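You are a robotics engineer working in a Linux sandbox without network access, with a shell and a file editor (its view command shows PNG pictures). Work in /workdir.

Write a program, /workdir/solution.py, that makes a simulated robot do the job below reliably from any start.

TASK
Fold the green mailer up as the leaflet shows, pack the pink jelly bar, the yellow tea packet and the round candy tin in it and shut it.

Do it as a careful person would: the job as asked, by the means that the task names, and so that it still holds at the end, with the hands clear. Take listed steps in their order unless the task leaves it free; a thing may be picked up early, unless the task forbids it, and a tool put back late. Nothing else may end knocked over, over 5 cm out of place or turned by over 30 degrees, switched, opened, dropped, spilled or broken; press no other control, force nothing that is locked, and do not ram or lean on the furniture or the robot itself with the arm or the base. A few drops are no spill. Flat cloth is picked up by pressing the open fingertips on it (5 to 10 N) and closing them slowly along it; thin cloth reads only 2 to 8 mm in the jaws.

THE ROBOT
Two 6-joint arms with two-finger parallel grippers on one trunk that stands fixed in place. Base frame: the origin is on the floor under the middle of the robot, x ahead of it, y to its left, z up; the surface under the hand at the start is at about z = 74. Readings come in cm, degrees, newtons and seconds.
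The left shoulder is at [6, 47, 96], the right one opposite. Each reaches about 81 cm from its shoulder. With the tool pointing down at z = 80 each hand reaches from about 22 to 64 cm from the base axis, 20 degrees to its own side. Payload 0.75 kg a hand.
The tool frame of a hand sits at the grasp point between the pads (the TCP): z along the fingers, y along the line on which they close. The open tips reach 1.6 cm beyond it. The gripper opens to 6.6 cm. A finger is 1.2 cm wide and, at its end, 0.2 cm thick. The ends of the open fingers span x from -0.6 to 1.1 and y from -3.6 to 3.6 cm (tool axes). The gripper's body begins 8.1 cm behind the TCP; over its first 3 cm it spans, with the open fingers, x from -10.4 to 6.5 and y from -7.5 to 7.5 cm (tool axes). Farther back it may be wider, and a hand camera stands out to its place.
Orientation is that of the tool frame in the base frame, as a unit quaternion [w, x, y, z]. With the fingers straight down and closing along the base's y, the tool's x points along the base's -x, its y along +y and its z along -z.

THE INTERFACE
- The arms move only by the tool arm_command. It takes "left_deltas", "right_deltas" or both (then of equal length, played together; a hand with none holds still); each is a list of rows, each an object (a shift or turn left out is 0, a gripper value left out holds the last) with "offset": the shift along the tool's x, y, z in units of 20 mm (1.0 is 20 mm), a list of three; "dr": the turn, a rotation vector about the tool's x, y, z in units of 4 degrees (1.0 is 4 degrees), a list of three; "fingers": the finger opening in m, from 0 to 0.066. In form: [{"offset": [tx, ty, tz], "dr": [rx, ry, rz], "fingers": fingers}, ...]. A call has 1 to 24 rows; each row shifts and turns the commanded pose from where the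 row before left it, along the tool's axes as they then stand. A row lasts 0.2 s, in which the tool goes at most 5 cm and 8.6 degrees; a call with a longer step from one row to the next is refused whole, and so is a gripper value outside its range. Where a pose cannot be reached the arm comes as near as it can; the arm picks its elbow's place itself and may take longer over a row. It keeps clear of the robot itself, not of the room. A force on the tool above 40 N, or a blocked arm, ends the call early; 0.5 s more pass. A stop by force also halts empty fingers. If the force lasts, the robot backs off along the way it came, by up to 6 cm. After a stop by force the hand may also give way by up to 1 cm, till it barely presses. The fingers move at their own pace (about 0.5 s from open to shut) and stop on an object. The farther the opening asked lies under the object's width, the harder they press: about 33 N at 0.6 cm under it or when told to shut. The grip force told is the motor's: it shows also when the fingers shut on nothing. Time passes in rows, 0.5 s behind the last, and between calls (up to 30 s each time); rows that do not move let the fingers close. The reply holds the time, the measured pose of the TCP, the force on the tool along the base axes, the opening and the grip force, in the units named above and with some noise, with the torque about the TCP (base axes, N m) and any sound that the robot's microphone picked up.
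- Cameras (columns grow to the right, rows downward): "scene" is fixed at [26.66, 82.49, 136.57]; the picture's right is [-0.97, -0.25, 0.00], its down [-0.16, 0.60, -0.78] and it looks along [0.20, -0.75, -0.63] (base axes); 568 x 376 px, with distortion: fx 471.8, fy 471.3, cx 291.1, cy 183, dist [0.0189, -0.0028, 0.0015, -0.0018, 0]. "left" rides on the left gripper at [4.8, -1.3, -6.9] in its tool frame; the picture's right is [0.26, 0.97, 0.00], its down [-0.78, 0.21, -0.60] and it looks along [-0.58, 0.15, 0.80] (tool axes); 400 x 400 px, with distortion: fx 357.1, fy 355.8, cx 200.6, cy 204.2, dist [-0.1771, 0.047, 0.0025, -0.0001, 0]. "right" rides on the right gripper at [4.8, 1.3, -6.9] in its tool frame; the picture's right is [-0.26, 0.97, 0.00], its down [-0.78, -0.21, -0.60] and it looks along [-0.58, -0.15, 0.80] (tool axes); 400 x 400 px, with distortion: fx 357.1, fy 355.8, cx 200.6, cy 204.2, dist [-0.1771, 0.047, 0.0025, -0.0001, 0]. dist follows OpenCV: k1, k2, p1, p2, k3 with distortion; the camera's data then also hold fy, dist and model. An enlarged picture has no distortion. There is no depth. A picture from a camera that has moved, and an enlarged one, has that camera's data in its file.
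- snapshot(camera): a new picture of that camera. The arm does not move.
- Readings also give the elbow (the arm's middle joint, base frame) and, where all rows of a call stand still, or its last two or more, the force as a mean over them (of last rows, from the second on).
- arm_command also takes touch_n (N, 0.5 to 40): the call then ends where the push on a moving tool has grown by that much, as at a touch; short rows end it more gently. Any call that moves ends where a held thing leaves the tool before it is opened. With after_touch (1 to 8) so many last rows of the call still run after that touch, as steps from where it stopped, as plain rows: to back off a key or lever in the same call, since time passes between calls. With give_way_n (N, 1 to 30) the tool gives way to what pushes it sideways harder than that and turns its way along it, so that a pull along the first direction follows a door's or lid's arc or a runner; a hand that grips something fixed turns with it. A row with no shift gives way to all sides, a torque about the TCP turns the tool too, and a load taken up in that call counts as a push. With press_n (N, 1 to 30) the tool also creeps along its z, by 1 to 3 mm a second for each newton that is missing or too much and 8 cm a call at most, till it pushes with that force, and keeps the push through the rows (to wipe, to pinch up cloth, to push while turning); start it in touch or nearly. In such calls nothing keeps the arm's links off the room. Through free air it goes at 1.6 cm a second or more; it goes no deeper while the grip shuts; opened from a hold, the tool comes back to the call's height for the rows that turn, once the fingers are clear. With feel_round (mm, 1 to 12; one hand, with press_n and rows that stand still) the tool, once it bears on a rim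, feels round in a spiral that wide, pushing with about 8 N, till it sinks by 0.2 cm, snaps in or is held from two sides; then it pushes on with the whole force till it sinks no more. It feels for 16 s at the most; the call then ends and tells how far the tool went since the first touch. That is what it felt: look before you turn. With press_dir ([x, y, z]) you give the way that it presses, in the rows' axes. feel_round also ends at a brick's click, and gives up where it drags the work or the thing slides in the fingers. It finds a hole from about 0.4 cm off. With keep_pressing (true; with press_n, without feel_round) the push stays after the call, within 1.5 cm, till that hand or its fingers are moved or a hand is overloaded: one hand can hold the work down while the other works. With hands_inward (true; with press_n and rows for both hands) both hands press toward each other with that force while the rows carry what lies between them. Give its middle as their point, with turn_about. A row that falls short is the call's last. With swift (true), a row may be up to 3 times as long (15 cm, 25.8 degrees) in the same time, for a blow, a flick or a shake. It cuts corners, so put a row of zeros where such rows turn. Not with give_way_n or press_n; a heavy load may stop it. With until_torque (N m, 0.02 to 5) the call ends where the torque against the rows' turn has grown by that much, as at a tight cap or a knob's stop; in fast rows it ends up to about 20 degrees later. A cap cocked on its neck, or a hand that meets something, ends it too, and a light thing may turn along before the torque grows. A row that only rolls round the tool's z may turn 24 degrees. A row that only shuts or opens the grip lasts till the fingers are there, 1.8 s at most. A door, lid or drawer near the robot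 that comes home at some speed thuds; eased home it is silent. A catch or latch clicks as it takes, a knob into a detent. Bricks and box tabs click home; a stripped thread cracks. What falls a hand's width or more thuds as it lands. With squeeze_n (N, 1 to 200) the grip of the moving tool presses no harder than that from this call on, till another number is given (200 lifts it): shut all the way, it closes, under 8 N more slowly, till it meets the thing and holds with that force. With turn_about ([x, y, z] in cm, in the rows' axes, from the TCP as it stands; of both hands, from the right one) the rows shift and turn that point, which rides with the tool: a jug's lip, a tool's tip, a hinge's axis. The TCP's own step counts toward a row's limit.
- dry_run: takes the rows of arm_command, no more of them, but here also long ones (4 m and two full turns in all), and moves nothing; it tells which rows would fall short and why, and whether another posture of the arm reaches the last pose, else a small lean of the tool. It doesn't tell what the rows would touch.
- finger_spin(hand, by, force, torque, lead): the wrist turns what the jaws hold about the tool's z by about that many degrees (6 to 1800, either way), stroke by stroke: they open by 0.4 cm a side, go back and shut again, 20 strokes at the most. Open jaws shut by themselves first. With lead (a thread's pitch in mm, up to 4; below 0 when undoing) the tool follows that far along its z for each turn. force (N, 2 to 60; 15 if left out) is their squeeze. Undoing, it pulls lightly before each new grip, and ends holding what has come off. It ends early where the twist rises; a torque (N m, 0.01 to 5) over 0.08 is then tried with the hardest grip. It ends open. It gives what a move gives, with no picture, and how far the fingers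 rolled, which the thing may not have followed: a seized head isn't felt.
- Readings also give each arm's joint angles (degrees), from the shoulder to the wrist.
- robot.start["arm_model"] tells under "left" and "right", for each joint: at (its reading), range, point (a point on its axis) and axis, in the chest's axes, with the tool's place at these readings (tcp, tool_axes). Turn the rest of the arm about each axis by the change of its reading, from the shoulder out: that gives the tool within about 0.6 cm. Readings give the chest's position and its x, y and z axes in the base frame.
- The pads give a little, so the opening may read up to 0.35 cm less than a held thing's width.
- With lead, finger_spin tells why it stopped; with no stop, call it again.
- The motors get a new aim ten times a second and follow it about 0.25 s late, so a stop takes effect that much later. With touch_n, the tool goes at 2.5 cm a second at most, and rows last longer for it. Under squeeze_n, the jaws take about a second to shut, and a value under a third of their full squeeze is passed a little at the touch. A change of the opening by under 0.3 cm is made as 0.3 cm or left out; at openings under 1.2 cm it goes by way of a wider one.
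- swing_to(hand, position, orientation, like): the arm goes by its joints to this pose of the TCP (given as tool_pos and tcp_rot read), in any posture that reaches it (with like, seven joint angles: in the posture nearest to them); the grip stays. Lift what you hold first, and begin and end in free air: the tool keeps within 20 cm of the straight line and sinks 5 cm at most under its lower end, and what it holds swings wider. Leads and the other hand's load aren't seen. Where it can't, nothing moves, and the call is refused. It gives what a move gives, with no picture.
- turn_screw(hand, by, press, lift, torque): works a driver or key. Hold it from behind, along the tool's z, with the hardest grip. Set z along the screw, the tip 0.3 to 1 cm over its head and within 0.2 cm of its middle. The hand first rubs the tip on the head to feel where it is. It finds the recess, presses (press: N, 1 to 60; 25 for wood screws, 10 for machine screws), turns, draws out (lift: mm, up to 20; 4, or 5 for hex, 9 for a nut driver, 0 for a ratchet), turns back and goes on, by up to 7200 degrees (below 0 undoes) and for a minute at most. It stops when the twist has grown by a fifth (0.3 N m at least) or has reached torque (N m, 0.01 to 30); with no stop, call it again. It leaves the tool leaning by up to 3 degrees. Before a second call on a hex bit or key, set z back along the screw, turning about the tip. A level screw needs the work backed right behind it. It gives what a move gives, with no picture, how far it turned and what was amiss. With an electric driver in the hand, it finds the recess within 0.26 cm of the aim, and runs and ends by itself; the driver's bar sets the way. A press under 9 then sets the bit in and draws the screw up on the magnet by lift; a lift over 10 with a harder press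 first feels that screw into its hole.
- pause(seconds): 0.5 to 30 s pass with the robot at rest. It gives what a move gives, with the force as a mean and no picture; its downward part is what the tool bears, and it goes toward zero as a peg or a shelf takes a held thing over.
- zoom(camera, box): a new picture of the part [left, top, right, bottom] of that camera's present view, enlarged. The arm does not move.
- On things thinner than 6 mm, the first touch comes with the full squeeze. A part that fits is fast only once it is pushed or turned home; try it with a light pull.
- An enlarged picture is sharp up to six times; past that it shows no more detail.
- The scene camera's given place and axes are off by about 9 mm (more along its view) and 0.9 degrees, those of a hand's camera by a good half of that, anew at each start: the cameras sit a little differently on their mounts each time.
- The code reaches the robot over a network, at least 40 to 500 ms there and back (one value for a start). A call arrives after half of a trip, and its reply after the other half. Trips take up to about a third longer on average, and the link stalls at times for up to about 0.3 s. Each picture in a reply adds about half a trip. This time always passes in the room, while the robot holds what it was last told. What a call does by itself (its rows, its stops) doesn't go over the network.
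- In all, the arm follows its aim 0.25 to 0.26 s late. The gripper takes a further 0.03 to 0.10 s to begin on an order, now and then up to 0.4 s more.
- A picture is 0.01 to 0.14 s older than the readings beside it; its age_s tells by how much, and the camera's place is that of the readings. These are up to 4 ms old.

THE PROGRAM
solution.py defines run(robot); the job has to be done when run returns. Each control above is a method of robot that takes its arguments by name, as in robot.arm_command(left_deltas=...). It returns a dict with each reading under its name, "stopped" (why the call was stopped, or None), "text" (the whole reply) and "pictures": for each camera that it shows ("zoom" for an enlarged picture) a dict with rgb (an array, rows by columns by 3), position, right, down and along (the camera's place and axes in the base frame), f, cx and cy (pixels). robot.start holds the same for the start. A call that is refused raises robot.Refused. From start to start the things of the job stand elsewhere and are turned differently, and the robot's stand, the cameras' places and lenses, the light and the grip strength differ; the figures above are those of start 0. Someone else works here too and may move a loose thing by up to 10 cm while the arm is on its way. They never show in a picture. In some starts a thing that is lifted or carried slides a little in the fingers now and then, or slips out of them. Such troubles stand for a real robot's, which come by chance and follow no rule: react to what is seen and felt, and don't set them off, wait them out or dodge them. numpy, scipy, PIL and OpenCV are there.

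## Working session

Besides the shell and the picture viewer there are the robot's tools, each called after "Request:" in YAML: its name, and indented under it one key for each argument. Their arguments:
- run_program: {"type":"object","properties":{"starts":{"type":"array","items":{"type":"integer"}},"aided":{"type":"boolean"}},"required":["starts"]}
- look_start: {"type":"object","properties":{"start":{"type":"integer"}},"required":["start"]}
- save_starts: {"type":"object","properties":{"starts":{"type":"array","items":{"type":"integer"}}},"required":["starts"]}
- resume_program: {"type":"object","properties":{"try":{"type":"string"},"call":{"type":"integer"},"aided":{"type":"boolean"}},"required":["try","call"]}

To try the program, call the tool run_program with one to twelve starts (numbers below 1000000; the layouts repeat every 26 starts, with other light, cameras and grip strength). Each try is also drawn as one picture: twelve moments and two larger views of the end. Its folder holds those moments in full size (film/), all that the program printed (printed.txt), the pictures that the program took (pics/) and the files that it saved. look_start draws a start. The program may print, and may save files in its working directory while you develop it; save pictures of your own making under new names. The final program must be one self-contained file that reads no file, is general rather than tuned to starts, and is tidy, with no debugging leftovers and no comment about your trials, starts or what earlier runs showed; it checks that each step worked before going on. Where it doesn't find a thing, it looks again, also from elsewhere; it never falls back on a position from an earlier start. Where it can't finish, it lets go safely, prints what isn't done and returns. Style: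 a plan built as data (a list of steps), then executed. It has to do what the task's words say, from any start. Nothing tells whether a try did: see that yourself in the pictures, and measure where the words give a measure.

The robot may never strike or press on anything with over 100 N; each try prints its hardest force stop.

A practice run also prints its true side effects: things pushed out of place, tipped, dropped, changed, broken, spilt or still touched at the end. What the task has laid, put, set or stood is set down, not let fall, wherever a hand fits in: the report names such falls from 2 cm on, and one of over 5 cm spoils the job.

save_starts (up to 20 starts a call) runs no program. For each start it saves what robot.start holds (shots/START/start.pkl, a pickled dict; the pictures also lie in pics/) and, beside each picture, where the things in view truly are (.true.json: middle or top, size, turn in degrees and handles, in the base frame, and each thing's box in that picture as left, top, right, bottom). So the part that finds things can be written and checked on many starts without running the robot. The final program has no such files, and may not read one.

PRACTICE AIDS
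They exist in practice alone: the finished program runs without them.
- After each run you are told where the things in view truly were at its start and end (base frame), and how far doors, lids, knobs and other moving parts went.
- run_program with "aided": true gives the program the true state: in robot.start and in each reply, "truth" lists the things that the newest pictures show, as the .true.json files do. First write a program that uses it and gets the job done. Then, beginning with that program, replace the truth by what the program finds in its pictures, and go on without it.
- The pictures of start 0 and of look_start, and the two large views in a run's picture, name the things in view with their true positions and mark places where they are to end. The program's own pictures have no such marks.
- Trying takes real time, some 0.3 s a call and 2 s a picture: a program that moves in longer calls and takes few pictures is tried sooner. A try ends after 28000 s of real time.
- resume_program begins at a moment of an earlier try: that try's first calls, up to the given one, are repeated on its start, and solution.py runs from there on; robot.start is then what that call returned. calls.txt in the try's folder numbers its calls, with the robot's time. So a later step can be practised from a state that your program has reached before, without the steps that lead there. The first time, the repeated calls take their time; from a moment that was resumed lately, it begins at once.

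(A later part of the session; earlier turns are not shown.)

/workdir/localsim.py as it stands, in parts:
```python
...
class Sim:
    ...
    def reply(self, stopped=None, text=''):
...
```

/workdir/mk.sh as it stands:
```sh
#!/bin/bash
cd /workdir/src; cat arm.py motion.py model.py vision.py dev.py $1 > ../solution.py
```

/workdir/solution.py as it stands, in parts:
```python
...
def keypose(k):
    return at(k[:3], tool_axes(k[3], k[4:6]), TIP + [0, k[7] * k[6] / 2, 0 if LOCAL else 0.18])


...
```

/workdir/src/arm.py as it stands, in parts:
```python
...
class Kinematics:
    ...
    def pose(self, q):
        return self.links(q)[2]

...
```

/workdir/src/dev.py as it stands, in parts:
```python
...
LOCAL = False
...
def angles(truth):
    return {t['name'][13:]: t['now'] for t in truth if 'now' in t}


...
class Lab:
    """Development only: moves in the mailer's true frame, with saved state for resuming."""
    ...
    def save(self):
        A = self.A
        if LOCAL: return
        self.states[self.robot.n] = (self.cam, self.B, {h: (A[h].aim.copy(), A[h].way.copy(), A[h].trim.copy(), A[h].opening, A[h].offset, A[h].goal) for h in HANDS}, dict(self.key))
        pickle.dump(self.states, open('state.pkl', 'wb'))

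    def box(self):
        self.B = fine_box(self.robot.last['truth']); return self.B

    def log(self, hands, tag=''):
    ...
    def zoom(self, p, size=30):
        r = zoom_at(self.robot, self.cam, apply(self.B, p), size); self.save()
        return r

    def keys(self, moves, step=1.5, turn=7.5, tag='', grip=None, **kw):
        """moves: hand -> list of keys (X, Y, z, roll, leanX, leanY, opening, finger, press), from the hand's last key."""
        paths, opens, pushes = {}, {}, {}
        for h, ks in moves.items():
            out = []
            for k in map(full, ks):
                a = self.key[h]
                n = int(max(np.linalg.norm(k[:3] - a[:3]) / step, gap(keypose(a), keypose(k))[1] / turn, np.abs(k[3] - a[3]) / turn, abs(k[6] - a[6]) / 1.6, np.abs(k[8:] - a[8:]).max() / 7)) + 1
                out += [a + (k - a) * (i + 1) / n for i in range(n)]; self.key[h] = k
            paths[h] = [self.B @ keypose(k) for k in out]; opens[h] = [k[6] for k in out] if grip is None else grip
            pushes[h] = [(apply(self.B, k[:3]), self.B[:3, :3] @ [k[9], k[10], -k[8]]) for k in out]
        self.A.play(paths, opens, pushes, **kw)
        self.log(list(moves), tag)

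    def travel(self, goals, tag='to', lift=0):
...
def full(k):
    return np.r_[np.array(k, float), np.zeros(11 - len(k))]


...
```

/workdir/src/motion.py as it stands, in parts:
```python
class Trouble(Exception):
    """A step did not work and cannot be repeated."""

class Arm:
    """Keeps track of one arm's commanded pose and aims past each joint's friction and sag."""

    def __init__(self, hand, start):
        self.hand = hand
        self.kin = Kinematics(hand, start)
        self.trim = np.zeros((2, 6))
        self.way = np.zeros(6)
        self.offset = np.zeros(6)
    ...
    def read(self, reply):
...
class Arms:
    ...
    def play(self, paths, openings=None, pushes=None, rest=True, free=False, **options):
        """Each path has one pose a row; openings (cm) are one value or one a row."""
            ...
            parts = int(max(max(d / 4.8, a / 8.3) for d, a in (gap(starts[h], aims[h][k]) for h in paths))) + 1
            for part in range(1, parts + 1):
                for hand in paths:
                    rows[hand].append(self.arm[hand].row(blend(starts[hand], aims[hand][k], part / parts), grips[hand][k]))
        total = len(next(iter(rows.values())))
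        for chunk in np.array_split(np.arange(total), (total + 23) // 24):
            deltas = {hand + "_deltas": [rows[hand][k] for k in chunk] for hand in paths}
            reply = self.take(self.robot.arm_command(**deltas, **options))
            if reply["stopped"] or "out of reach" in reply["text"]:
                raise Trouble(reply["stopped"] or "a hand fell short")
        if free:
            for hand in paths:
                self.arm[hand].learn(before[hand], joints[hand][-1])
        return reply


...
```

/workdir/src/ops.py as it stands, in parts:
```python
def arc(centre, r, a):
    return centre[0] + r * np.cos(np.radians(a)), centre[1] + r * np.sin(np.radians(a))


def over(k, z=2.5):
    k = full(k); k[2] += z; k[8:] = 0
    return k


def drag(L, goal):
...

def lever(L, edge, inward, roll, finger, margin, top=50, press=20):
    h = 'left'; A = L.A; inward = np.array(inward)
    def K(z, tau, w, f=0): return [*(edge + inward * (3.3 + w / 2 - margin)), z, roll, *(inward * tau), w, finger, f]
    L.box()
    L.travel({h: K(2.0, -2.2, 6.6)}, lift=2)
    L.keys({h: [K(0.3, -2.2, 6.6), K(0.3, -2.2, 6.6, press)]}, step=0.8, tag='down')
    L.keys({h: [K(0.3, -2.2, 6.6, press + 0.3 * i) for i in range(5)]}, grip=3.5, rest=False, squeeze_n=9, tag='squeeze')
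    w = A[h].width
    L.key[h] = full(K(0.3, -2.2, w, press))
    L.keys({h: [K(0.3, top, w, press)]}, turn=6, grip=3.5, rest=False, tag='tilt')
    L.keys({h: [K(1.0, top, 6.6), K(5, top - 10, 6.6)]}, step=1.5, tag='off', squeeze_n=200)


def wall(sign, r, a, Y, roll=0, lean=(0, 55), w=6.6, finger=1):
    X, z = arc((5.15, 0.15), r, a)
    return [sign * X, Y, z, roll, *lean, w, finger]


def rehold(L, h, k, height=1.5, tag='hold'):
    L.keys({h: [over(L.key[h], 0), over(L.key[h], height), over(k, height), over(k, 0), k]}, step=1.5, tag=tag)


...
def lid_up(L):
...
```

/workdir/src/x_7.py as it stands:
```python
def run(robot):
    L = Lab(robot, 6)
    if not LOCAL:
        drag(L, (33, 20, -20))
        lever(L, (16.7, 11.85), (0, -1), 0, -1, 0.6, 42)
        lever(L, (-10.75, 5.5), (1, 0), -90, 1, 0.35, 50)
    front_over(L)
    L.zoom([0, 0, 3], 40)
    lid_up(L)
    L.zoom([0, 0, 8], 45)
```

```bash
cd /workdir; cat src/vision.py; cat devlib.py; cat loc.py; cat t_l1.py; ls runs; ls start0/pics
```

```text
class View:
    """A picture without lens distortion, with the camera's stated pose and a map of the green card."""

    def __init__(self, picture):
        rgb = np.ascontiguousarray(picture["rgb"])
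        self.K = np.array([[picture["f"], 0, picture["cx"]], [0, picture.get("fy", picture["f"]), picture["cy"]], [0, 0, 1]])
        if "dist" in picture:
            rgb = cv2.undistort(rgb, self.K, np.array(picture["dist"], float))
        self.rgb = rgb
        self.height, self.width = rgb.shape[:2]
        u, _, vt = np.linalg.svd(np.array([picture["right"], picture["down"], picture["along"]], float).T)
        self.stated = frame(u @ vt, picture["position"])
        self.pose = self.stated.copy()
        self.hidden = rgb.max(axis=2) == 0
        r, g, b = cv2.GaussianBlur(rgb.astype(np.float32), (0, 0), 0.7).transpose(2, 0, 1)
        excess = np.minimum(g - r, g - (r + b) / 2)
        self.green = (excess > 0.12 * g + 2.5) & (g - b > 0.04 * g)
        core = cv2.erode(self.green.astype(np.uint8), np.ones((3, 3))).astype(np.float32)
        level = cv2.GaussianBlur(excess * core, (0, 0), 3) / (cv2.GaussianBlur(core, (0, 0), 3) + 1e-4)
        self.soft = np.where(level > 4, np.clip(excess / np.maximum(level, 4), 0, 1), 0).astype(np.float32)
        self.dark = cv2.morphologyEx(((g < 80) & ~self.green).astype(np.uint8), cv2.MORPH_OPEN, np.ones((13, 13))) > 0

    def project(self, points, pose=None):
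        local = apply(inverse(self.pose if pose is None else pose), points)
        return local[..., :2] / np.maximum(local[..., 2:], 0.5) * np.diag(self.K)[:2] + self.K[:2, 2]

    def rays(self, pixels):
        flat = (np.asarray(pixels, float) - self.K[:2, 2]) / np.diag(self.K)[:2]
        return np.concatenate([flat, np.ones_like(flat[..., :1])], axis=-1) @ self.pose[:3, :3].T

    def on_level(self, pixels, z):
        rays = self.rays(pixels)
        return self.pose[:3, 3] + rays * ((z - self.pose[2, 3]) / np.minimum(rays[..., 2:], -1e-3))

    def sample(self, image, pixels, outside=0):
        pixels = np.asarray(pixels, np.float32).reshape(len(pixels), -1, 2)
        return cv2.remap(image.astype(np.float32), pixels[..., 0], pixels[..., 1], cv2.INTER_LINEAR, borderValue=outside)

    def hide(self, hulls, margin):
        """Mark what these convex bodies cover."""
        mask = np.zeros((self.height, self.width), np.uint8)
        for hull in hulls:
            outline = cv2.convexHull(np.clip(self.project(hull), -5000, 5000).astype(np.int32))
            cv2.fillConvexPoly(mask, outline, 1)
        self.hidden = self.hidden | (cv2.distanceTransform(1 - mask, cv2.DIST_L2, 3) <= margin)


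def match_edges(view, frames, reach):
    """Pairs the mailer's visible edge points with green borders in the picture, up to reach pixels away.
    Gives their sample numbers, flat places, normals in the picture, found pixels, and the numbers looked for."""
    eye = view.pose[:3, 3]
    T = np.array([frames[name] for name in NAMES])[EDGE_PANEL]
    above = np.einsum("ni,ni->n", T[:, :3, 2], eye - T[:, :3, 3]) > CARD / 2
    flat = np.c_[EDGE_POINT, np.where(above, CARD, 0.0), np.ones(len(T))]
    points = np.einsum("nij,nj->ni", T, flat)[:, :3]
    outward = np.einsum("nij,nj->ni", T[:, :3, :2], EDGE_OUT)
    pixels = view.project(points)
    along = view.project(points + 0.1 * np.cross(T[:, :3, 2], outward)) - pixels
    normal = along[:, ::-1] * [1, -1] / (np.linalg.norm(along, axis=1, keepdims=True) + 1e-9)
    normal *= np.sign(np.sum(normal * (view.project(points + 0.1 * outward) - pixels), axis=1))[:, None]
    keep = np.flatnonzero((pixels > 4).all(axis=1) & (pixels < [view.width - 5, view.height - 5]).all(axis=1))
    if len(keep):
        probes = pixels[keep, None] + normal[keep, None] * np.array([-2.5, -0.7, 0.9, 2.2])[:, None]
        depth, green = (v.reshape(-1, 4) for v in cast(frames, eye, view.rays(probes).reshape(-1, 3)))
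        own = (points[keep] - eye) @ view.pose[:3, 2]
        clear = view.sample(view.hidden, probes).max(axis=1) == 0
        keep = keep[clear & green[:, :2].all(axis=1) & ~green[:, 2:].any(axis=1) & (np.abs(depth[:, 1] - own) < 0.5)]
    if not len(keep):
        return keep, flat[keep], normal[keep], pixels[keep], keep
    steps = np.arange(-reach - 3, reach + 3.01, 0.5)
    trail = pixels[keep, None] + normal[keep, None] * steps[:, None]
    profile = view.sample(view.soft, trail)
    blocked = view.sample(view.hidden | view.dark, trail, 1) > 0
    fall = (profile[:, :-8] + profile[:, 1:-7] - profile[:, 7:-1] - profile[:, 8:]) / 2
    fall[blocked[:, :-8] | blocked[:, 8:]] = 0
    best = np.argmax(fall * np.exp(-0.5 * (steps[4:-4] / reach) ** 2), axis=1)
    rows = np.arange(len(keep))
    window = profile[rows[:, None], best[:, None] + np.arange(9)]
    drop = np.maximum(window[:, :-1] - window[:, 1:], 0) ** 2
    offset = steps[best] + (drop @ (np.arange(8) * 0.5 + 0.25)) / (drop.sum(axis=1) + 1e-9)
    good = fall[rows, best] > 0.45
    hit = keep[good]
    return hit, flat[hit], normal[hit], pixels[hit] + normal[hit] * offset[good, None], keep


def edge_errors(view, pose, frames, match):
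    numbers, flat, normal, found = match[:4]
    T = np.array([frames[name] for name in NAMES])[EDGE_PANEL[numbers]]
    return np.sum((view.project(np.einsum("nij,nj->ni", T, flat)[:, :3], pose) - found) * normal, axis=1)


def refine(values, spread, errors, matcher, reaches):
    """Robust least squares round a prior (values, spread), matching anew for each reach.
    Gives the new values and their covariance."""
    prior, values = np.array(values, float), np.array(values, float)
    information = np.diag(1 / np.array(spread, float) ** 2) if np.ndim(spread) == 1 else np.linalg.inv(spread)
    nudge = 1e-3 * np.sqrt(np.diag(np.linalg.inv(information)))
    for reach in reaches:
        matches = matcher(values, reach)
        error = errors(values, matches)
        slope = np.array([(errors(values + np.eye(len(values))[k] * nudge[k], matches) - error) / nudge[k]
                          for k in range(len(values))]).T
        step = np.zeros(len(values))
        for scale in np.geomspace(max(reach / 2, 1.0), max(reach / 6, 0.8), 5):
            weight = 1 / (1 + ((error + slope @ step) / scale) ** 2) ** 2 / (2 * scale) ** 2
            normal = slope.T @ (slope * weight[:, None]) + information
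            step = -np.linalg.solve(normal, slope.T @ (weight * error) + information @ (values - prior))
        values = values + step
    return values, np.linalg.inv(normal)


def nudged(pose, change):
    """The pose shifted and turned (base axes) about its own origin."""
    return frame(rot(change[3:]) @ pose[:3, :3], pose[:3, 3] + change[:3])
import sys,pickle,json,glob
import numpy as np
np.set_printoptions(precision=2,suppress=True,linewidth=170)
src=''.join(open(f'/workdir/src/{n}.py').read() for n in ['arm','motion','model','vision','dev'])
exec(src)
from PIL import Image, ImageDraw
def fine_box(truth):
    B=truth_box(truth); P=[];Q=[]
    ref={'back wall':(5.15,0),'front wall':(-5.15,0),'lid':(10.95,0)}
    for n,s in(('left',1),('right',-1)):
        ref.update({n+' outer wall':(0,s*8.33),n+' wall top':(0,s*14.13),n+' inner wall':(0,s*14.79),n+' back ear':(8.13,s*8),n+' front ear':(-8.13,s*8)})
    for t in truth:
        if t['name'][13:] in ref: P.append(ref[t['name'][13:]]);Q.append(t['pivot'][:2])
    P=np.array(P);Q=np.array(Q);p=P-P.mean(0);q=Q-Q.mean(0)
    a=np.arctan2((p[:,0]*q[:,1]-p[:,1]*q[:,0]).sum(),(p*q).sum())
    return frame(rz(a),[*(Q.mean(0)-rz(a)[:2,:2]@P.mean(0)),74])
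def overlay(view,frames,match=None,s=1):
    im=cv2.resize(view.rgb,None,fx=s,fy=s,interpolation=cv2.INTER_CUBIC).copy()
    if match is None: match=match_edges(view,frames,3)
    T=np.array([frames[n] for n in NAMES])[EDGE_PANEL]
    above = np.einsum("ni,ni->n", T[:, :3, 2], view.pose[:3,3] - T[:, :3, 3]) > CARD / 2
    px=view.project(np.einsum('nij,nj->ni',T,np.c_[EDGE_POINT,np.where(above,CARD,0),np.ones(len(T))])[:,:3])
    for k in match[4]:
        cv2.circle(im,tuple(np.round((px[k]+.5)*s-.5).astype(int)),1,(255,0,0) if k in match[0] else (0,0,255),-1)
    return im
def sheet(ims,cols,path='/workdir/v/a.png'):
    h=max(i.shape[0] for i in ims);w=max(i.shape[1] for i in ims)
    W=np.zeros((h*((len(ims)+cols-1)//cols),w*cols,3),np.uint8)
    for k,i in enumerate(ims): W[h*(k//cols):h*(k//cols)+i.shape[0],w*(k%cols):w*(k%cols)+i.shape[1]]=i
    Image.fromarray(W).save(path)
def loadpic(p):
    c=json.load(open(p[:-4]+'.json')); c['rgb']=np.array(Image.open(p).convert('RGB')); return c
from localsim import *
import sys, traceback
def go(S, prog, base=None, **draw):
    t=time.time(); g=load(prog) if base is None else load(prog, base)
    try: g['run'](S)
    except Exception: print(traceback.format_exc()[-500:]); S.snap('crash')
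    print('real',round(time.time()-t),'sim',round(S.d.time))
    return g
from loc import *
S=Sim(12,pose=(33,20,-20),folds={'left wing':48,'front':57}); go(S,'ops x_7')
S.draw(S.frames[-15:],views=((140,25),),centre=(3,0,7),span=50)
003_start0
004_start0
005_start0
006_start1
006_start6
007_start6
008_start6
009_start6
010_start6
011_start0
012_start6
013_start6
014_start6
015_start6
016_start6
000_left.json
000_left.png
000_right.json
000_right.png
000_scene.json
000_scene.png
```

View /workdir/start0/pics/000_scene.png

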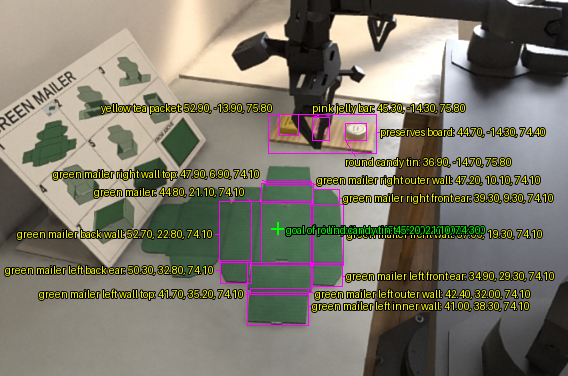

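```bash
cd /workdir; grep -h -i -A2 "out of reach" runs/*/text.txt | cut -c1-400 | head -12; echo; tail -22 runs/016_start6/text.txt | cut -c1-500
```

```text
left hand out of reach, approached as far as the arm can: row 8 (row 8: the arm would meet the robot's body; short by 0.9 cm and 0.0 degrees)
right_tool_pos: [33.72, -10.62, 101.53]
right_tcp_rot: [-0.005, 0.0, 1.0, -0.004]

time: 31.1
left_tool_pos: [51.44, 20.45, 77.18]
left_tcp_rot: [0.04, 0.147, 0.953, 0.262]
left_force: [14.1, -14.5, 1.1]
left_wrist_torque: [0.16, 0.22, 0.17]
left_gripper_width: 5.61
left_gripper_force: 1.8
left_joint angles: [40.6, 57.8, 0.0, 57.0, -28.6, 79.7, 31.9]
left_elbow: [27.72, 28.4, 106.91]
right_tool_pos: [33.92, -32.7, 98.91]
right_tcp_rot: [-0.01, -0.001, 1.0, -0.005]
right_force: [-0.1, -0.6, -1.1]
right_wrist_torque: [0.04, -0.06, 0.03]
right_gripper_width: 6.59
right_gripper_force: 0.1
right_joint angles: [27.2, -6.0, 0.0, 110.6, -0.1, 76.7, 27.1]
right_elbow: [8.5, -45.69, 126.51]
left joints allow a turn about the tool's z of: [200.0, -140.0]
chest position: [-0.01, -0.0, 96.0]
chest axes: [[1.0, -0.0001, 0.0002], [0.0001, 1.0, 0.0], [-0.0002, 0.0, 1.0]]
stops so far: 1, the hardest at 40 N
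stopped in row 8 (left hand): the force on the tool passed its limit at 40 N (the readings are from after the stop); the commanded pose is now the measured one
```

```bash
cd /workdir; python - <<'E'
import re
s=open('src/motion.py').read()
s=s.replace('''            if reply["stopped"] or "out of reach" in reply["text"]:
                raise Trouble(reply["stopped"] or "a hand fell short")
''','''            if reply["stopped"] or "out of reach" in reply["text"]:
                for hand in paths:
                    self.arm[hand].aim, self.arm[hand].goal = self.arm[hand].pose.copy(), None
                raise Stopped(reply["stopped"] or "a hand fell short")
''')
s=s.replace('''class Arm:''','''class Stopped(Trouble):
    """A move was cut short."""


class Arm:''',1)
open('src/motion.py','w').write(s)
s=open('src/dev.py').read()
s=s.replace('''        self.A.play(paths, opens, pushes, **kw)
        self.log(list(moves), tag)''','''        try: self.A.play(paths, opens, pushes, **kw)
        except Stopped as e: tag += ' STOP ' + str(e)
        self.log(list(moves), tag)''')
open('src/dev.py','w').write(s)
s=open('src/ops.py').read()
s=s.replace('top=50, press=20','top=50, press=17').replace('[K(0.3, top, w, press)]','[K(0.3, top, w, press - 6)]')
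open('src/ops.py','w').write(s)
s=open('src/x_7.py').read()
s=s.replace("Lab(robot, 6)","Lab(robot, 6, ('016_start6', 10))").replace("        drag(L, (33, 20, -20))\n","")
open('src/x_7.py','w').write(s)
E
./mk.sh "ops.py x_7.py"
```

```text
(no output)
```

Request:
resume_program:
  try: "016_start6"
  call: 10
  aided: true

```text
start 6: the program crashed; ended at 51 s after 11 calls; force stops 1, the hardest at 40 N; side effects: gift is still touched; gift right dust is still touched; gift right back ear is still touched; gift right inner is still touched; picture: runs/017_start6/film.png
truly, at the start (base frame, cm): green mailer middle [32.1, 3.1, 74.1], turned -98.0 degrees; pink jelly bar middle [38.9, -23.8, 75.8], turned -78.0 degrees; green mailer inside top [32.5, 3.0, 74.3], turned -98.0 degrees; yellow tea packet middle [46.3, -22.3, 75.8], turned -78.0 degrees; round candy tin middle [30.6, -25.5, 75.8], turned -78.0 degrees; preserves board middle [38.3, -24.0, 74.4], turned -78.0 degrees; green mailer back wall middle [40.1, 2.0, 74.1], turned to -0.0 degrees (shut 90.0, open 0.0); green mailer left back ear middle [41.3, 12.1, 74.1], turned to 0.0 degrees (shut 90.0, open 0.0); green mailer front wall middle [24.2, 4.2, 74.1], turned to -0.0 degrees (shut 90.0, open 0.0); green mailer left outer wall middle [33.6, 14.2, 74.1], turned to -0.0 degrees (shut 90.0, open 0.0); green mailer right inner wall middle [29.7, -14.4, 74.1], turned to -0.0 degrees (shut 90.0, open 0.0); green mailer right back ear middle [38.5, -8.1, 74.1], turned to 0.0 degrees (shut 90.0, open 0.0); green mailer right outer wall middle [30.6, -8.1, 74.1], turned to -0.0 degrees (shut 90.0, open 0.0); green mailer lid middle [47.9, 0.9, 74.1], turned to -0.0 degrees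 (shut 90.0, open 0.0); green mailer left wall top middle [34.1, 17.4, 74.1], turned to -0.0 degrees (shut 90.0, open 0.0); green mailer left front ear middle [25.7, 14.3, 74.1], turned to -0.0 degrees (shut 90.0, open 0.0)
truly, at the end (base frame, cm): green mailer middle [31.1, 23.3, 80.4], turned -112.0 degrees; pink jelly bar middle [38.9, -23.8, 75.8], turned -78.0 degrees; round candy tin middle [30.6, -25.5, 75.8], turned -78.0 degrees; green mailer front wall middle [25.6, 25.5, 75.4], turned to 27.2 degrees (shut 90.0, open 0.0); green mailer left front ear middle [29.5, 35.0, 75.5], turned to 0.0 degrees (shut 90.0, open 0.0); green mailer right outer wall middle [27.3, 12.7, 80.0], turned to -7.9 degrees (shut 90.0, open 0.0); green mailer left outer wall middle [35.3, 33.7, 80.5], turned to 0.2 degrees (shut 90.0, open 0.0); green mailer right wall top middle [26.4, 9.6, 79.6], turned to -1.0 degrees (shut 90.0, open 0.0); green mailer right back ear middle [30.5, 12.6, 87.1], turned to 25.1 degrees (shut 90.0, open 0.0); green mailer right inner wall middle [25.6, 6.6, 79.3], turned to -0.1 degrees (shut 90.0, open 0.0); green mailer left wall top middle [36.5, 36.7, 80.6], turned to 0.0 degrees (shut 90.0, open 0.0); green mailer back wall middle [35.1, 21.6, 87.0], turned to 21.0 degrees (shut 90.0, open 0.0); green mailer left back ear middle [38.8, 31.1, 87.0], turned to 0.3 degrees (shut 90.0, open 0.0); green mailer right front ear middle [21.9, 16.0, 75.3], turned to 1.2 degrees (shut 90.0, open 0.0); green mailer left inner wall middle [37.6, 39.6, 80.6], turned to 0.0 degrees (shut 90.0, open 0.0); green mailer right lid wing middle [33.7, 12.0, 94.5], turned to 2.6 degrees (shut 90.0, open 0.0)
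truly, parts that move: green mailer back wall turns from 90 (shut) to 0 (open) degrees: -0 at the start, -0.2 to 21.2 on the way, 21 at the end; green mailer left back ear turns from 90 (shut) to 0 (open) degrees: 0 at the start, 0 to 0.3 on the way, 0.3 at the end; green mailer front wall turns from 90 (shut) to 0 (open) degrees: -0 at the start, -0 to 27.4 on the way, 27.2 at the end; green mailer left outer wall turns from 90 (shut) to 0 (open) degrees: -0 at the start, -0 to 0.4 on the way, 0.2 at the end; green mailer right inner wall turns from 90 (shut) to 0 (open) degrees: -0 at the start, -0.1 to -0 on the way, -0.1 at the end; green mailer right back ear turns from 90 (shut) to 0 (open) degrees: 0 at the start, 0 to 25.6 on the way, 25.1 at the end; green mailer right outer wall turns from 90 (shut) to 0 (open) degrees: -0 at the start, -7.9 to 0.4 on the way, -7.9 at the end; green mailer lid turns from 90 (shut) to 0 (open) degrees: -0 at the start, -0 to -0 on the way, 0 at the end
Traceback (most recent call last):
  File "solution.py", line 780, in run
    front_over(L)
    ~~~~~~~~~~^^^
  File "solution.py", line 741, in front_over
    L.travel({'right': over(hold), 'left': over(start, 3.5)}, lift=3)
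    ~~~~~~~~^^^^^^^^^^^^^^^^^^^^^^^^^^^^^^^^^^^^^^^^^^^^^^^^^^^^^^^^^
  File "solution.py", line 674, in travel
    self.A.play(paths, opens, free=True)
    ~~~~~~~~~~~^^^^^^^^^^^^^^^^^^^^^^^^^
  File "solution.py", line 251, in play
    raise Stopped(reply["stopped"] or "a hand fell short")
<run_path>.Stopped: stopped in row 17 (right hand): the force on the tool passed its limit at 40 N (the readings are from after the stop); the commanded pose is now the measured one
```

```bash
cd /workdir; cat runs/017_start6/log.txt
```

```text
11 24.6 to l [16.65 12.51  1.77] [16.66  5.93  2.03] w6.59/0 [-6  3  2] [32.9, 19.0, 74.1] -110.0 t0   
12 27.1 down l [16.45 12.6   0.14] [16.44  6.01  0.34] w6.59/0 [ 3 -2 20] [33.0, 19.0, 74.2] -110.0 t0   
13 28.9 squeeze l [16.46 12.04  0.11] [16.46  6.01  0.31] w6.03/9 [10 -9 24] [33.0, 19.0, 74.2] -110.0 t0   
14 31.3 tilt l [16.65 10.34  4.  ] [16.72  6.44  0.61] w5.17/5 [-14  16  21] [33.0, 19.0, 74.2] -111.0 t0 llw=50  
15 33.6 off l [16.56 11.53  8.05] [16.54  5.96  4.6 ] w6.55/0 [ 4 -4 -4] [32.8, 18.7, 74.2] -112.0 t0 llw=22  
16 38.3 to l [-4.8   5.71  1.81] [-11.35   5.72   1.6 ] w6.55/0 [ 5 -4 -6] [32.8, 18.7, 74.2] -112.0 t0   
17 40.8 down l [-4.76  5.63  0.27] [-11.35   5.62   0.06] w6.59/1 [-1  3 13] [32.8, 18.7, 74.1] -112.0 t0   
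18 42.5 squeeze l [-4.86  5.62  0.27] [-11.22   5.61   0.07] w6.36/8 [ 5 -1 19] [32.8, 18.8, 74.1] -111.0 t0   
19 45.0 tilt l [-4.53  5.54  0.42] [-7.9   5.51  4.17] w5.04/0 [-13   8  20] [33.1, 18.6, 74.2] -111.0 t0 fw=20  
20 47.3 off l [-4.6   5.59  4.75] [-9.66  5.59  8.99] w6.59/0 [ 1  0 -4] [32.9, 18.6, 79.9] -112.0 t16 fw=20  
```

View /workdir/runs/017_start6/film.png

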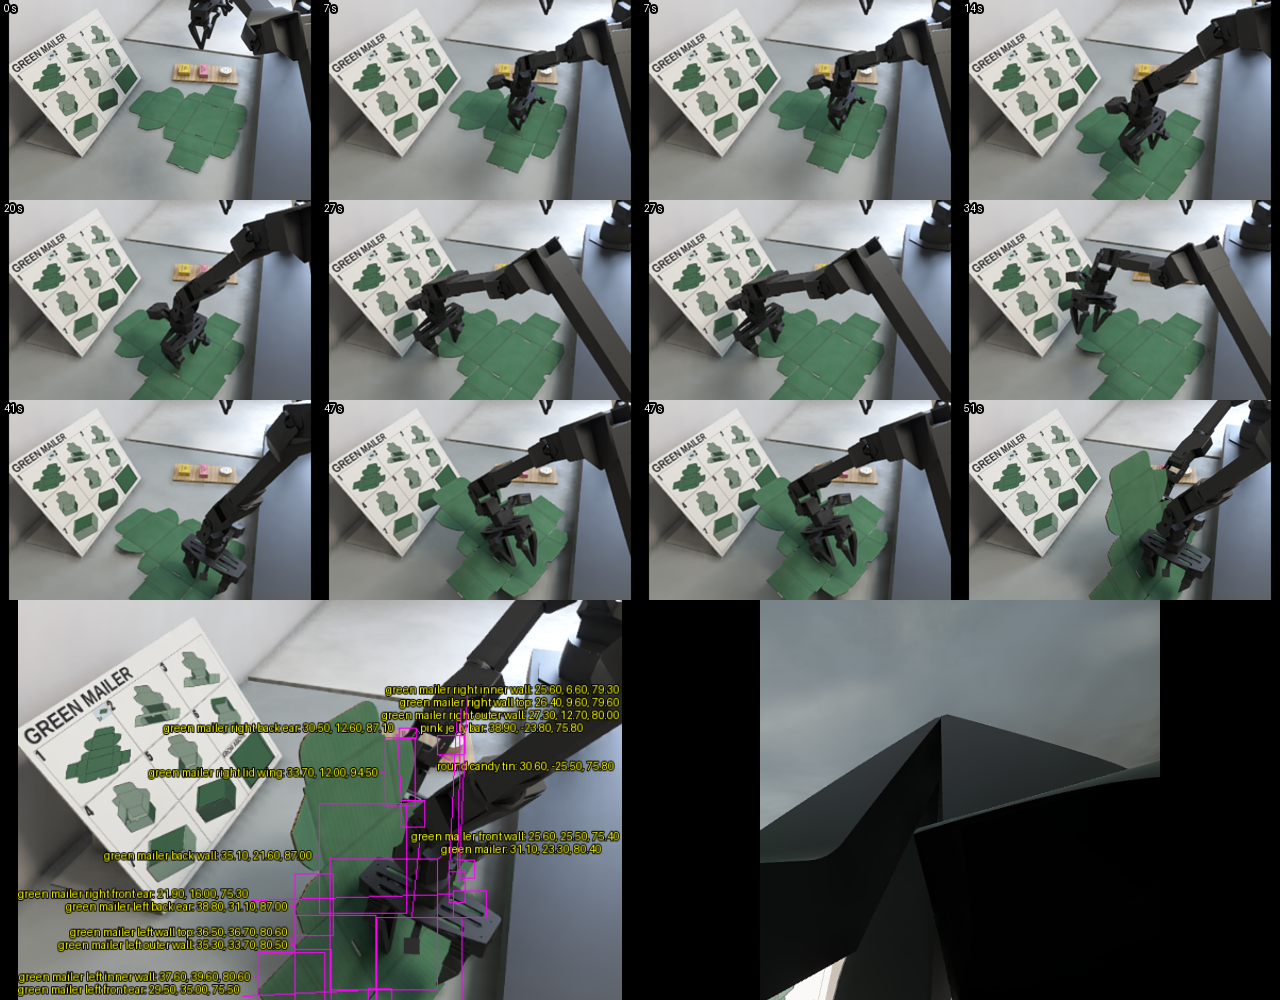

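```bash
cd /workdir; ls runs/017_start6/film; python - <<'E'
from PIL import Image
import glob
fs=sorted(glob.glob('runs/017_start6/film/*.png'))
print([(f.split('/')[-1],Image.open(f).size) for f in fs])
ims=[Image.open(fs[i]).convert('RGB') for i in (8,9)]
w,h=ims[0].size
W=Image.new('RGB',(1400,700))
for k,i in enumerate(ims): W.paste(i.crop((int(w*.42),int(h*.35),int(w*.42)+int(h*.6),int(h*.95))).resize((700,700),Image.LANCZOS),(700*k,0))
W.save('v/a.png')
E
grep -A22 -e "^--- 19" -e "^--- 20" runs/017_start6/text.txt | grep -v right_ | cut -c1-300
```

```text
00_0s.png
01_7s.png
02_7s.png
03_14s.png
04_20s.png
05_27s.png
06_27s.png
07_34s.png
08_41s.png
09_47s.png
10_47s.png
11_51s.png
[('00_0s.png', (640, 400)), ('01_7s.png', (640, 400)), ('02_7s.png', (640, 400)), ('03_14s.png', (640, 400)), ('04_20s.png', (640, 400)), ('05_27s.png', (640, 400)), ('06_27s.png', (640, 400)), ('07_34s.png', (640, 400)), ('08_41s.png', (640, 400)), ('09_47s.png', (640, 400)), ('10_47s.png', (640, 400)), ('11_51s.png', (640, 400))]
--- 19 arm_command {'left_deltas': 9} None 
time: 45.0
left_tool_pos: [30.37, 25.33, 77.27]
left_tcp_rot: [-0.343, 0.745, 0.527, -0.224]
left_force: [-12.6, 7.7, 19.8]
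left_wrist_torque: [0.16, -0.48, -0.04]
left_gripper_width: 5.04
left_gripper_force: 0.0
left_joint angles: [35.3, 47.0, 0.0, 88.9, 10.3, 91.6, -78.3]
left_elbow: [27.21, 32.01, 112.1]
left joints allow a turn about the tool's z of: [90.0, -250.0]
chest position: [-0.03, -0.01, 96.0]
chest axes: [[1.0, 0.0, 0.0003], [0.0, 1.0, 0.0001], [-0.0003, -0.0001, 1.0]]
--- 20 arm_command {'left_deltas': 8, 'squeeze_n': 200} None 
time: 47.3
left_tool_pos: [29.4, 25.77, 82.06]
left_tcp_rot: [-0.288, 0.769, 0.539, -0.187]
left_force: [0.8, -0.1, -3.5]
left_wrist_torque: [-0.08, -0.1, 0.01]
left_gripper_width: 6.59
left_gripper_force: 0.2
left_joint angles: [36.4, 34.1, 0.0, 98.2, 9.2, 87.1, -77.3]
left_elbow: [23.5, 34.09, 117.48]
left joints allow a turn about the tool's z of: [90.0, -250.0]
chest position: [0.0, -0.0, 96.0]
chest axes: [[1.0, 0.0, 0.0], [0.0, 1.0, 0.0], [0.0, 0.0, 1.0]]
time: 51.3
```

View /workdir/v/a.png

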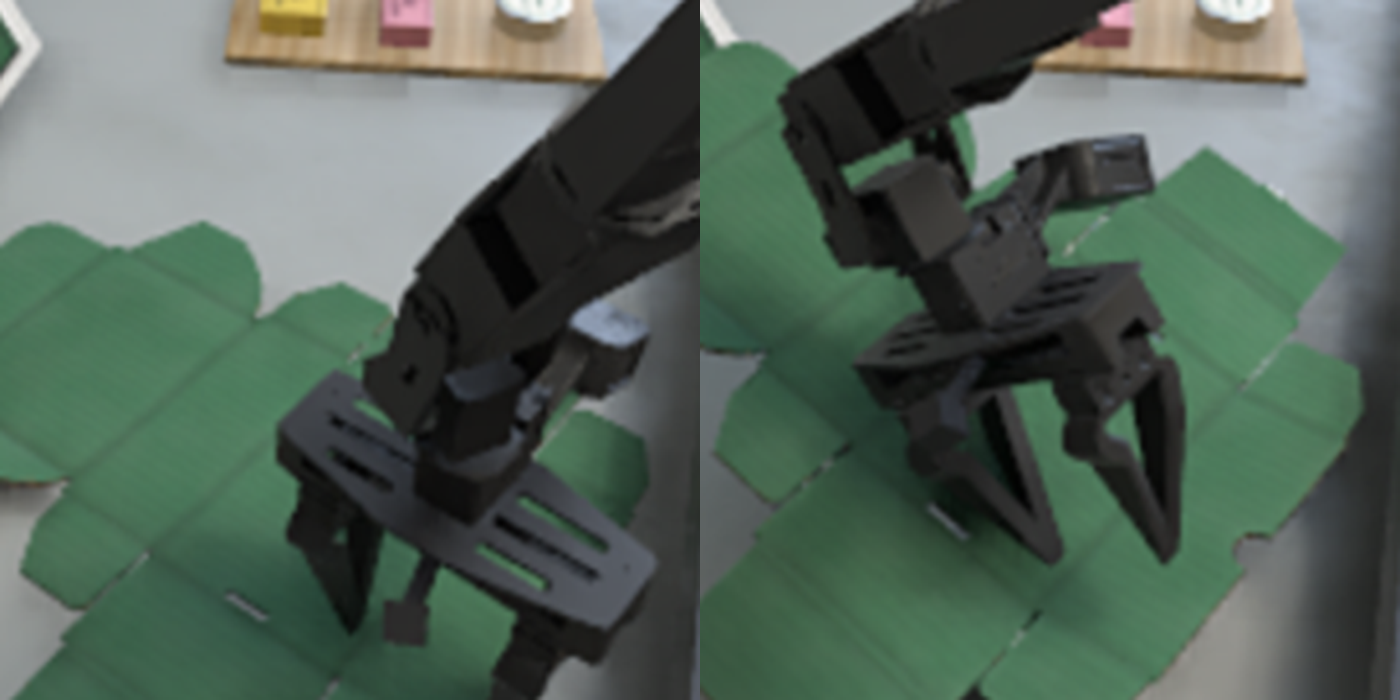

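```bash
cd /workdir
cat >> src/ops.py <<'E'


def flick_front(L, squeeze=4, top=48):
    h = 'left'; A = L.A
    L.box()
    hold = [3.5, -3, 0.3, 90, 0, -40, 0, 0, 16]
    K = lambda X, z, w, f=0, lean=-8: [X, 5.5, z, -90, lean, 0, w, -1, f]
    L.travel({'right': over(hold), 'left': K(-11.5, 2.5, 6.6)}, lift=3)
    L.keys({'right': [over(hold, 0), hold], 'left': [K(-11.5, 0, 6.6), K(-11.5, 0, 6.6, 3)]}, step=0.8, tag='hold')
    L.keys({h: [K(-11.5, 0, 6.6, 3 - 0.2 * i) for i in range(8)]}, grip=2.5, rest=False, squeeze_n=squeeze, tag='squeeze')
    w = A[h].width; X = -11.5 + (6.6 - w) / 2
    L.key[h] = full(K(X, 0, w))
    for a0, a1 in ((5, 21), (28, top + 1)):
        L.keys({h: [K(X + 5.6 - 5.6 * np.cos(np.radians(a)), 5.6 * np.sin(np.radians(a)), w) for a in range(a0, a1, 5)]}, grip=2.5, rest=False, tag='arc')
    k = L.key[h].copy(); k[6] = 6.6; k[0] -= 2.5
    L.keys({h: [k, K(-12.3, 3, 6.6)]}, step=1.0, tag='off', squeeze_n=200)


def front_sweep(L):
    fr = lambda Y, r, a, lean=(4, 0), w=6.6: wall(-1, r, a, Y, -90, (-lean[0], lean[1]), w, -1)
    L.keys({'left': [[-11.8, 6, 0.5, -90, -8, 0, 6.6, -1], [-10.3, 6, 0.5, -90, -8, 0, 6.6, -1], [-9.3, 6, 2.0, -90, -8, 0, 6.6, -1]]}, step=1.0, tag='under')
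    L.keys({'left': [[-7.5, 6, 3.3, -90, -4, 6, 6.6, -1], fr(6, 4, 90, (4, 15), 5)]}, step=1.2, tag='front 90')
    L.keys({'left': [fr(6, 4.2, a, (4, 22), 3.5) for a in (104, 119, 134, 149)]}, step=1.2, tag='front 150')
    L.keys({'left': [fr(6, 4.2, a, (4, 22), 3.5) for a in (157, 164)]}, step=1.2, tag='front 164')
    L.keys({'left': [fr(6, 4.2, a, (4, 22), 3.5) for a in (168, 174)]}, step=1.2, tag='front 174')
    L.keys({'left': [fr(6, 4.5, 130, (4, 22), 3.5), fr(6, 5, 95, (4, 22), 3.5), fr(6, 8, 85, (4, 22), 3.5), fr(10, 10, 90, (4, 22), 3.5)]}, step=2, tag='off')
E
cat > src/x_7.py <<'E'
def run(robot):
    L = Lab(robot, 6, ('017_start6', 15))
    flick_front(L)
    if not LOCAL and angles(L.robot.last['truth'])['front wall'] < 10: return
    front_sweep(L)
    L.zoom([0, 0, 3], 40)
    lid_up(L)
    L.zoom([0, 0, 8], 45)
E
python t_l1.py 2>&1 | cut -c1-250 | head -12; ./mk.sh "ops.py x_7.py"
```

```text
3 8.5 to r [ 3.49 -3.    2.78]  w0.00/20 [0 0 0] l [-5.    5.52  3.41] [-11.54   5.52   2.5 ] w6.60/0 [0 0 0] [33.0, 20.0, 74.15] -110.0 t0 fw=26 llw=21  
4 11.3 hold r [ 3.5  -2.92  0.68]  w0.00/20 [-1 -1 20] l [-5.09  5.55  0.91] [-11.62   5.55   0.03] w6.59/0 [ 0  1 11] [33.03, 20.06, 74.15] -110.0 t0 fw=26 llw=21 L.f1|table:25 R.f0|floor:13 R.f1|floor:13 
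5 13.8 squeeze l [-6.39  5.3   0.84] [-9.9   5.31  0.33] w3.54/4 [-4  2  8] [33.03, 20.06, 74.14] -110.0 t0 fw=24 llw=21 L.f0|front:6 L.f1|front:5 L.f1|table:13 R.f0|floor:14 R.f1|floor:14 
6 15.4 arc l [-6.79  5.53  2.26] [-9.28  5.53  1.93] w2.51/0 [-1  0 -1] [33.04, 20.06, 74.15] -110.0 t0 fw=38 llw=21 L.f0|front:11 L.f1|front:8 R.f0|floor:15 R.f1|floor:15 
7 17.2 arc l [-5.51  5.59  4.39] [-8.01  5.59  4.07] w2.52/1 [-2  0 -1] [33.05, 20.07, 74.15] -110.1 t0 fw=59 llw=21 L.f1|front:2 R.f0|floor:14 R.f1|floor:14 
8 19.8 off l [-5.77  5.5   3.92] [-12.3   5.5   3. ] w6.60/0 [0 0 0] [33.05, 20.07, 74.15] -110.1 t0 fw=27 llw=21 L.f1|front:5 R.f0|floor:14 R.f1|floor:14 
9 22.6 under l [-2.88  6.01  2.85] [-9.43  6.01  1.96] w6.61/0 [-1  0  0] [33.05, 20.07, 74.15] -110.1 t0 fw=36 llw=21 L.f1|front:3 R.f0|floor:10 R.f1|floor:10 
10 25.1 front 90 l [-0.7   6.03  4.22] [-5.71  6.05  3.96] w5.02/1 [-2  1 -1] [33.07, 20.07, 74.15] -110.2 t0 fw=83 llw=21 L.f1|front:5 R.f0|floor:10 R.f1|floor:10 
11 27.3 front 150 l [1.6  6.01 2.51] [-1.9   5.98  2.31] w3.51/0 [-1  1  3] [33.12, 20.07, 74.15] -110.5 t0 fw=151 lfe=-1 llw=21 rfe=-1 L.f1|front:7 R.f0|floor:18 R.f1|floor:18 
12 29.1 front 164 l [2.04 5.93 2.1 ] [-1.5   5.9   1.91] w3.55/3 [-4  5 16] [33.18, 20.05, 74.15] -110.8 t0 fw=158 lfe=-8 llw=21 rfe=-8 L.f1|front:19 R.f0|floor:16 R.f1|floor:16 floor|lfront ear:41 floor|rfront ear:41 lfront ear|louter:6 rfront ear|r
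13 30.9 front 174 l [2.16 5.84 1.95] [-1.42  5.8   1.78] w3.58/4 [-7  9 27] [33.19, 20.04, 74.14] -110.9 t0 fw=160 lfe=-13 llw=21 rfe=-13 L.f1|front:31 R.f0|floor:15 R.f1|floor:15 floor|lfront ear:81 floor|rfront ear:81 lfront ear|louter:6 rfront ear
14 34.1 off l [-1.64 10.04 10.39] [-5.13  9.99 10.15] w3.50/0 [0 0 0] [33.2, 20.04, 74.15] -110.9 t0 fw=88 llw=21 L.f1|front:28 R.f0|floor:18 R.f1|floor:18 floor|lfront ear:73 floor|rfront ear:73 lfront ear|louter:3 rfront ear|router:3 
```

Request:
resume_program:
  try: "017_start6"
  call: 15
  aided: true

```text
start 6: the program ran to its end; ended at 49 s after 6 calls; force stops 0; side effects: gift is still touched; picture: runs/018_start6/film.png
truly, at the start (base frame, cm): green mailer middle [32.1, 3.1, 74.1], turned -98.0 degrees; pink jelly bar middle [38.9, -23.8, 75.8], turned -78.0 degrees; green mailer inside top [32.5, 3.0, 74.3], turned -98.0 degrees; yellow tea packet middle [46.3, -22.3, 75.8], turned -78.0 degrees; round candy tin middle [30.6, -25.5, 75.8], turned -78.0 degrees; preserves board middle [38.3, -24.0, 74.4], turned -78.0 degrees; green mailer back wall middle [40.1, 2.0, 74.1], turned to -0.0 degrees (shut 90.0, open 0.0); green mailer left back ear middle [41.3, 12.1, 74.1], turned to 0.0 degrees (shut 90.0, open 0.0); green mailer front wall middle [24.2, 4.2, 74.1], turned to -0.0 degrees (shut 90.0, open 0.0); green mailer left outer wall middle [33.6, 14.2, 74.1], turned to -0.0 degrees (shut 90.0, open 0.0); green mailer right inner wall middle [29.7, -14.4, 74.1], turned to -0.0 degrees (shut 90.0, open 0.0); green mailer right back ear middle [38.5, -8.1, 74.1], turned to 0.0 degrees (shut 90.0, open 0.0); green mailer right outer wall middle [30.6, -8.1, 74.1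], turned to -0.0 degrees (shut 90.0, open 0.0); green mailer lid middle [47.9, 0.9, 74.1], turned to -0.0 degrees (shut 90.0, open 0.0); green mailer left wall top middle [34.1, 17.4, 74.1], turned to -0.0 degrees (shut 90.0, open 0.0); green mailer left front ear middle [25.7, 14.3, 74.1], turned to -0.0 degrees (shut 90.0, open 0.0)
truly, at the end (base frame, cm): green mailer middle [33.0, 18.5, 74.1], turned -113.0 degrees; pink jelly bar middle [38.9, -23.8, 75.8], turned -78.0 degrees; green mailer inside top [33.3, 18.3, 74.3], turned -113.0 degrees; yellow tea packet middle [46.3, -22.3, 75.8], turned -78.0 degrees; green mailer back wall middle [40.4, 15.3, 74.2], turned to 0.2 degrees (shut 90.0, open 0.0); green mailer front wall middle [25.6, 21.6, 74.2], turned to 0.0 degrees (shut 90.0, open 0.0); green mailer left front ear middle [29.7, 31.0, 74.2], turned to 0.0 degrees (shut 90.0, open 0.0); green mailer right back ear middle [36.2, 5.9, 74.2], turned to 0.3 degrees (shut 90.0, open 0.0); green mailer right outer wall middle [28.5, 8.1, 74.2], turned to 0.3 degrees (shut 90.0, open 0.0); green mailer left outer wall middle [37.4, 28.8, 74.2], turned to 0.5 degrees (shut 90.0, open 0.0); green mailer right front ear middle [21.7, 12.2, 74.2], turned to 0.0 degrees (shut 90.0, open 0.0); green mailer lid middle [47.6, 12.2, 74.2], turned to -0.2 degrees (shut 90.0, open 0.0); green mailer right lid wing middle [44.0, 3.6, 74.2], turned to 0.2 degrees (shut 90.0, open 0.0); green mailer right inner wall middle [26.0, 2.3, 74.2], turned to 0.0 degrees (shut 90.0, open 0.0); green mailer left wall top middle [38.7, 31.8, 74.2], turned to -0.1 degrees (shut 90.0, open 0.0); green mailer left back ear middle [44.3, 24.8, 74.2], turned to 0.4 degrees (shut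 90.0, open 0.0)
truly, parts that move: green mailer back wall turns from 90 (shut) to 0 (open) degrees: -0 at the start, -0.1 to 0.3 on the way, 0.2 at the end; green mailer left back ear turns from 90 (shut) to 0 (open) degrees: 0 at the start, 0 to 0.4 on the way, 0.4 at the end; green mailer front wall turns from 90 (shut) to 0 (open) degrees: -0 at the start, -0 to 0.6 on the way, 0 at the end; green mailer left outer wall turns from 90 (shut) to 0 (open) degrees: -0 at the start, -0 to 0.5 on the way, 0.5 at the end; green mailer right inner wall turns from 90 (shut) to 0 (open) degrees: -0 at the start, -0 to -0 on the way, 0 at the end; green mailer right back ear turns from 90 (shut) to 0 (open) degrees: 0 at the start, 0 to 0.3 on the way, 0.3 at the end; green mailer right outer wall turns from 90 (shut) to 0 (open) degrees: -0 at the start, -0 to 0.6 on the way, 0.3 at the end; green mailer lid turns from 90 (shut) to 0 (open) degrees: -0 at the start, -0.2 to -0 on the way, -0.2 at the end
```

```bash
cd /workdir; cat runs/018_start6/log.txt | cut -c1-260
```

```text
16 38.1 to r [ 3.43 -3.25  2.3 ]  w0.00/25 [ -7 -14   2] l [-5.26  5.69  3.11] [-11.76   5.7    2.3 ] w6.55/0 [ 2 -2 -5] [32.8, 18.7, 74.2] -112.0 t0   
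17 40.8 hold r [ 3.4  -3.22  0.75]  w0.00/25 [11 22 16] l [-4.96  5.49  0.95] [-11.41   5.48  -0.01] w6.53/0 [-4  6  4] [32.7, 18.6, 74.1] -112.0 t0   
18 43.1 squeeze l [-6.1   5.69  0.69] [-10.84   5.72   0.05] w4.79/4 [-7  8  2] [32.9, 18.5, 74.1] -113.0 t0   
19 44.7 arc l [-6.19  5.64  2.32] [-9.73  5.64  1.84] w3.57/0 [ -4   1 -11] [33.0, 18.5, 74.1] -113.0 t0   
20 46.4 arc l [-5.16  5.59  4.59] [-7.5   5.58  4.26] w2.37/0 [ -2   1 -12] [33.0, 18.5, 74.1] -113.0 t0   
21 48.7 off l [-5.72  5.45  4.06] [-12.24   5.44   3.11] w6.59/0 [-3  1  5] [33.0, 18.5, 74.1] -113.0 t0   
```

```bash
cd /workdir; cat > src/x_8.py <<'E'
def flick(L, edge, out, r, roll, lean, F, top, finger=1, down=3, tag=''):
    h = 'left'; out = np.array(out, float)
    K = lambda d, z, f=0, p=0: [*(edge + out * d), z, roll, *(out * lean), 6.6, finger, f, *(-out * p)]
    z0 = 0.2 * np.sin(np.radians(lean))
    L.travel({h: K(1.0, 1.5)})
    L.keys({h: [K(1.0, z0, down), K(0, z0, down, 2), K(0, z0, down, F)]}, step=0.5, rest=False, tag=f'push {lean} {F}')
    arc_ = [K(r * np.cos(np.radians(a)) - r, z0 + r * np.sin(np.radians(a)), 0, F) for a in np.linspace(0, top, int(top / 5) + 1)]
    L.keys({h: arc_}, rest=False, tag='   arc')
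    k = L.key[h].copy(); k[:2] += out * 1.5; k[9:] = 0
    L.keys({h: [k]}, rest=False, tag='   off')


def run(robot):
    L = Lab(robot, 6, ('018_start6', 21))
    L.box()
    L.keys({'left': [over(L.key['left'], 4)]}, step=2)
    rehold(L, 'right', [-2, -3, 0.7, 90, 0, -40, 0, 0, 16], 2)
    for lean in (12, 30, 50):
        for F in (3, 6, 10):
            L.box()
            flick(L, (-7.3, 12.5), (0, 1), 4.5, 0, lean, F, 15)
    L.keys({'left': [over(L.key['left'], 4)]}, step=2)
    for F in (6, 10, 14):
        L.box()
        flick(L, (-10.75, 5.5), (-1, 0), 5.6, -90, 10, F, 15, -1)
E
sed -i "s/'left': \[over(L.key\['left'\], 4)\]/'left': [over(L.key['left'], 4)]/" src/x_8.py; ./mk.sh "ops.py x_8.py"; python - <<'E'
import numpy as np
exec(open('/workdir/solution.py').read())
print(keypose(full([0,0,0,0,0,50,6.6,1]))@[0,3.3,1.6,1], keypose(full([0,0,0,0,0,50,6.6,1]))@[0,-3.3,1.6,1])
E
```

```text
[0.25       0.137888   0.11570177 1.        ] [ 0.25       -4.10451022  5.17159509  1.        ]
```

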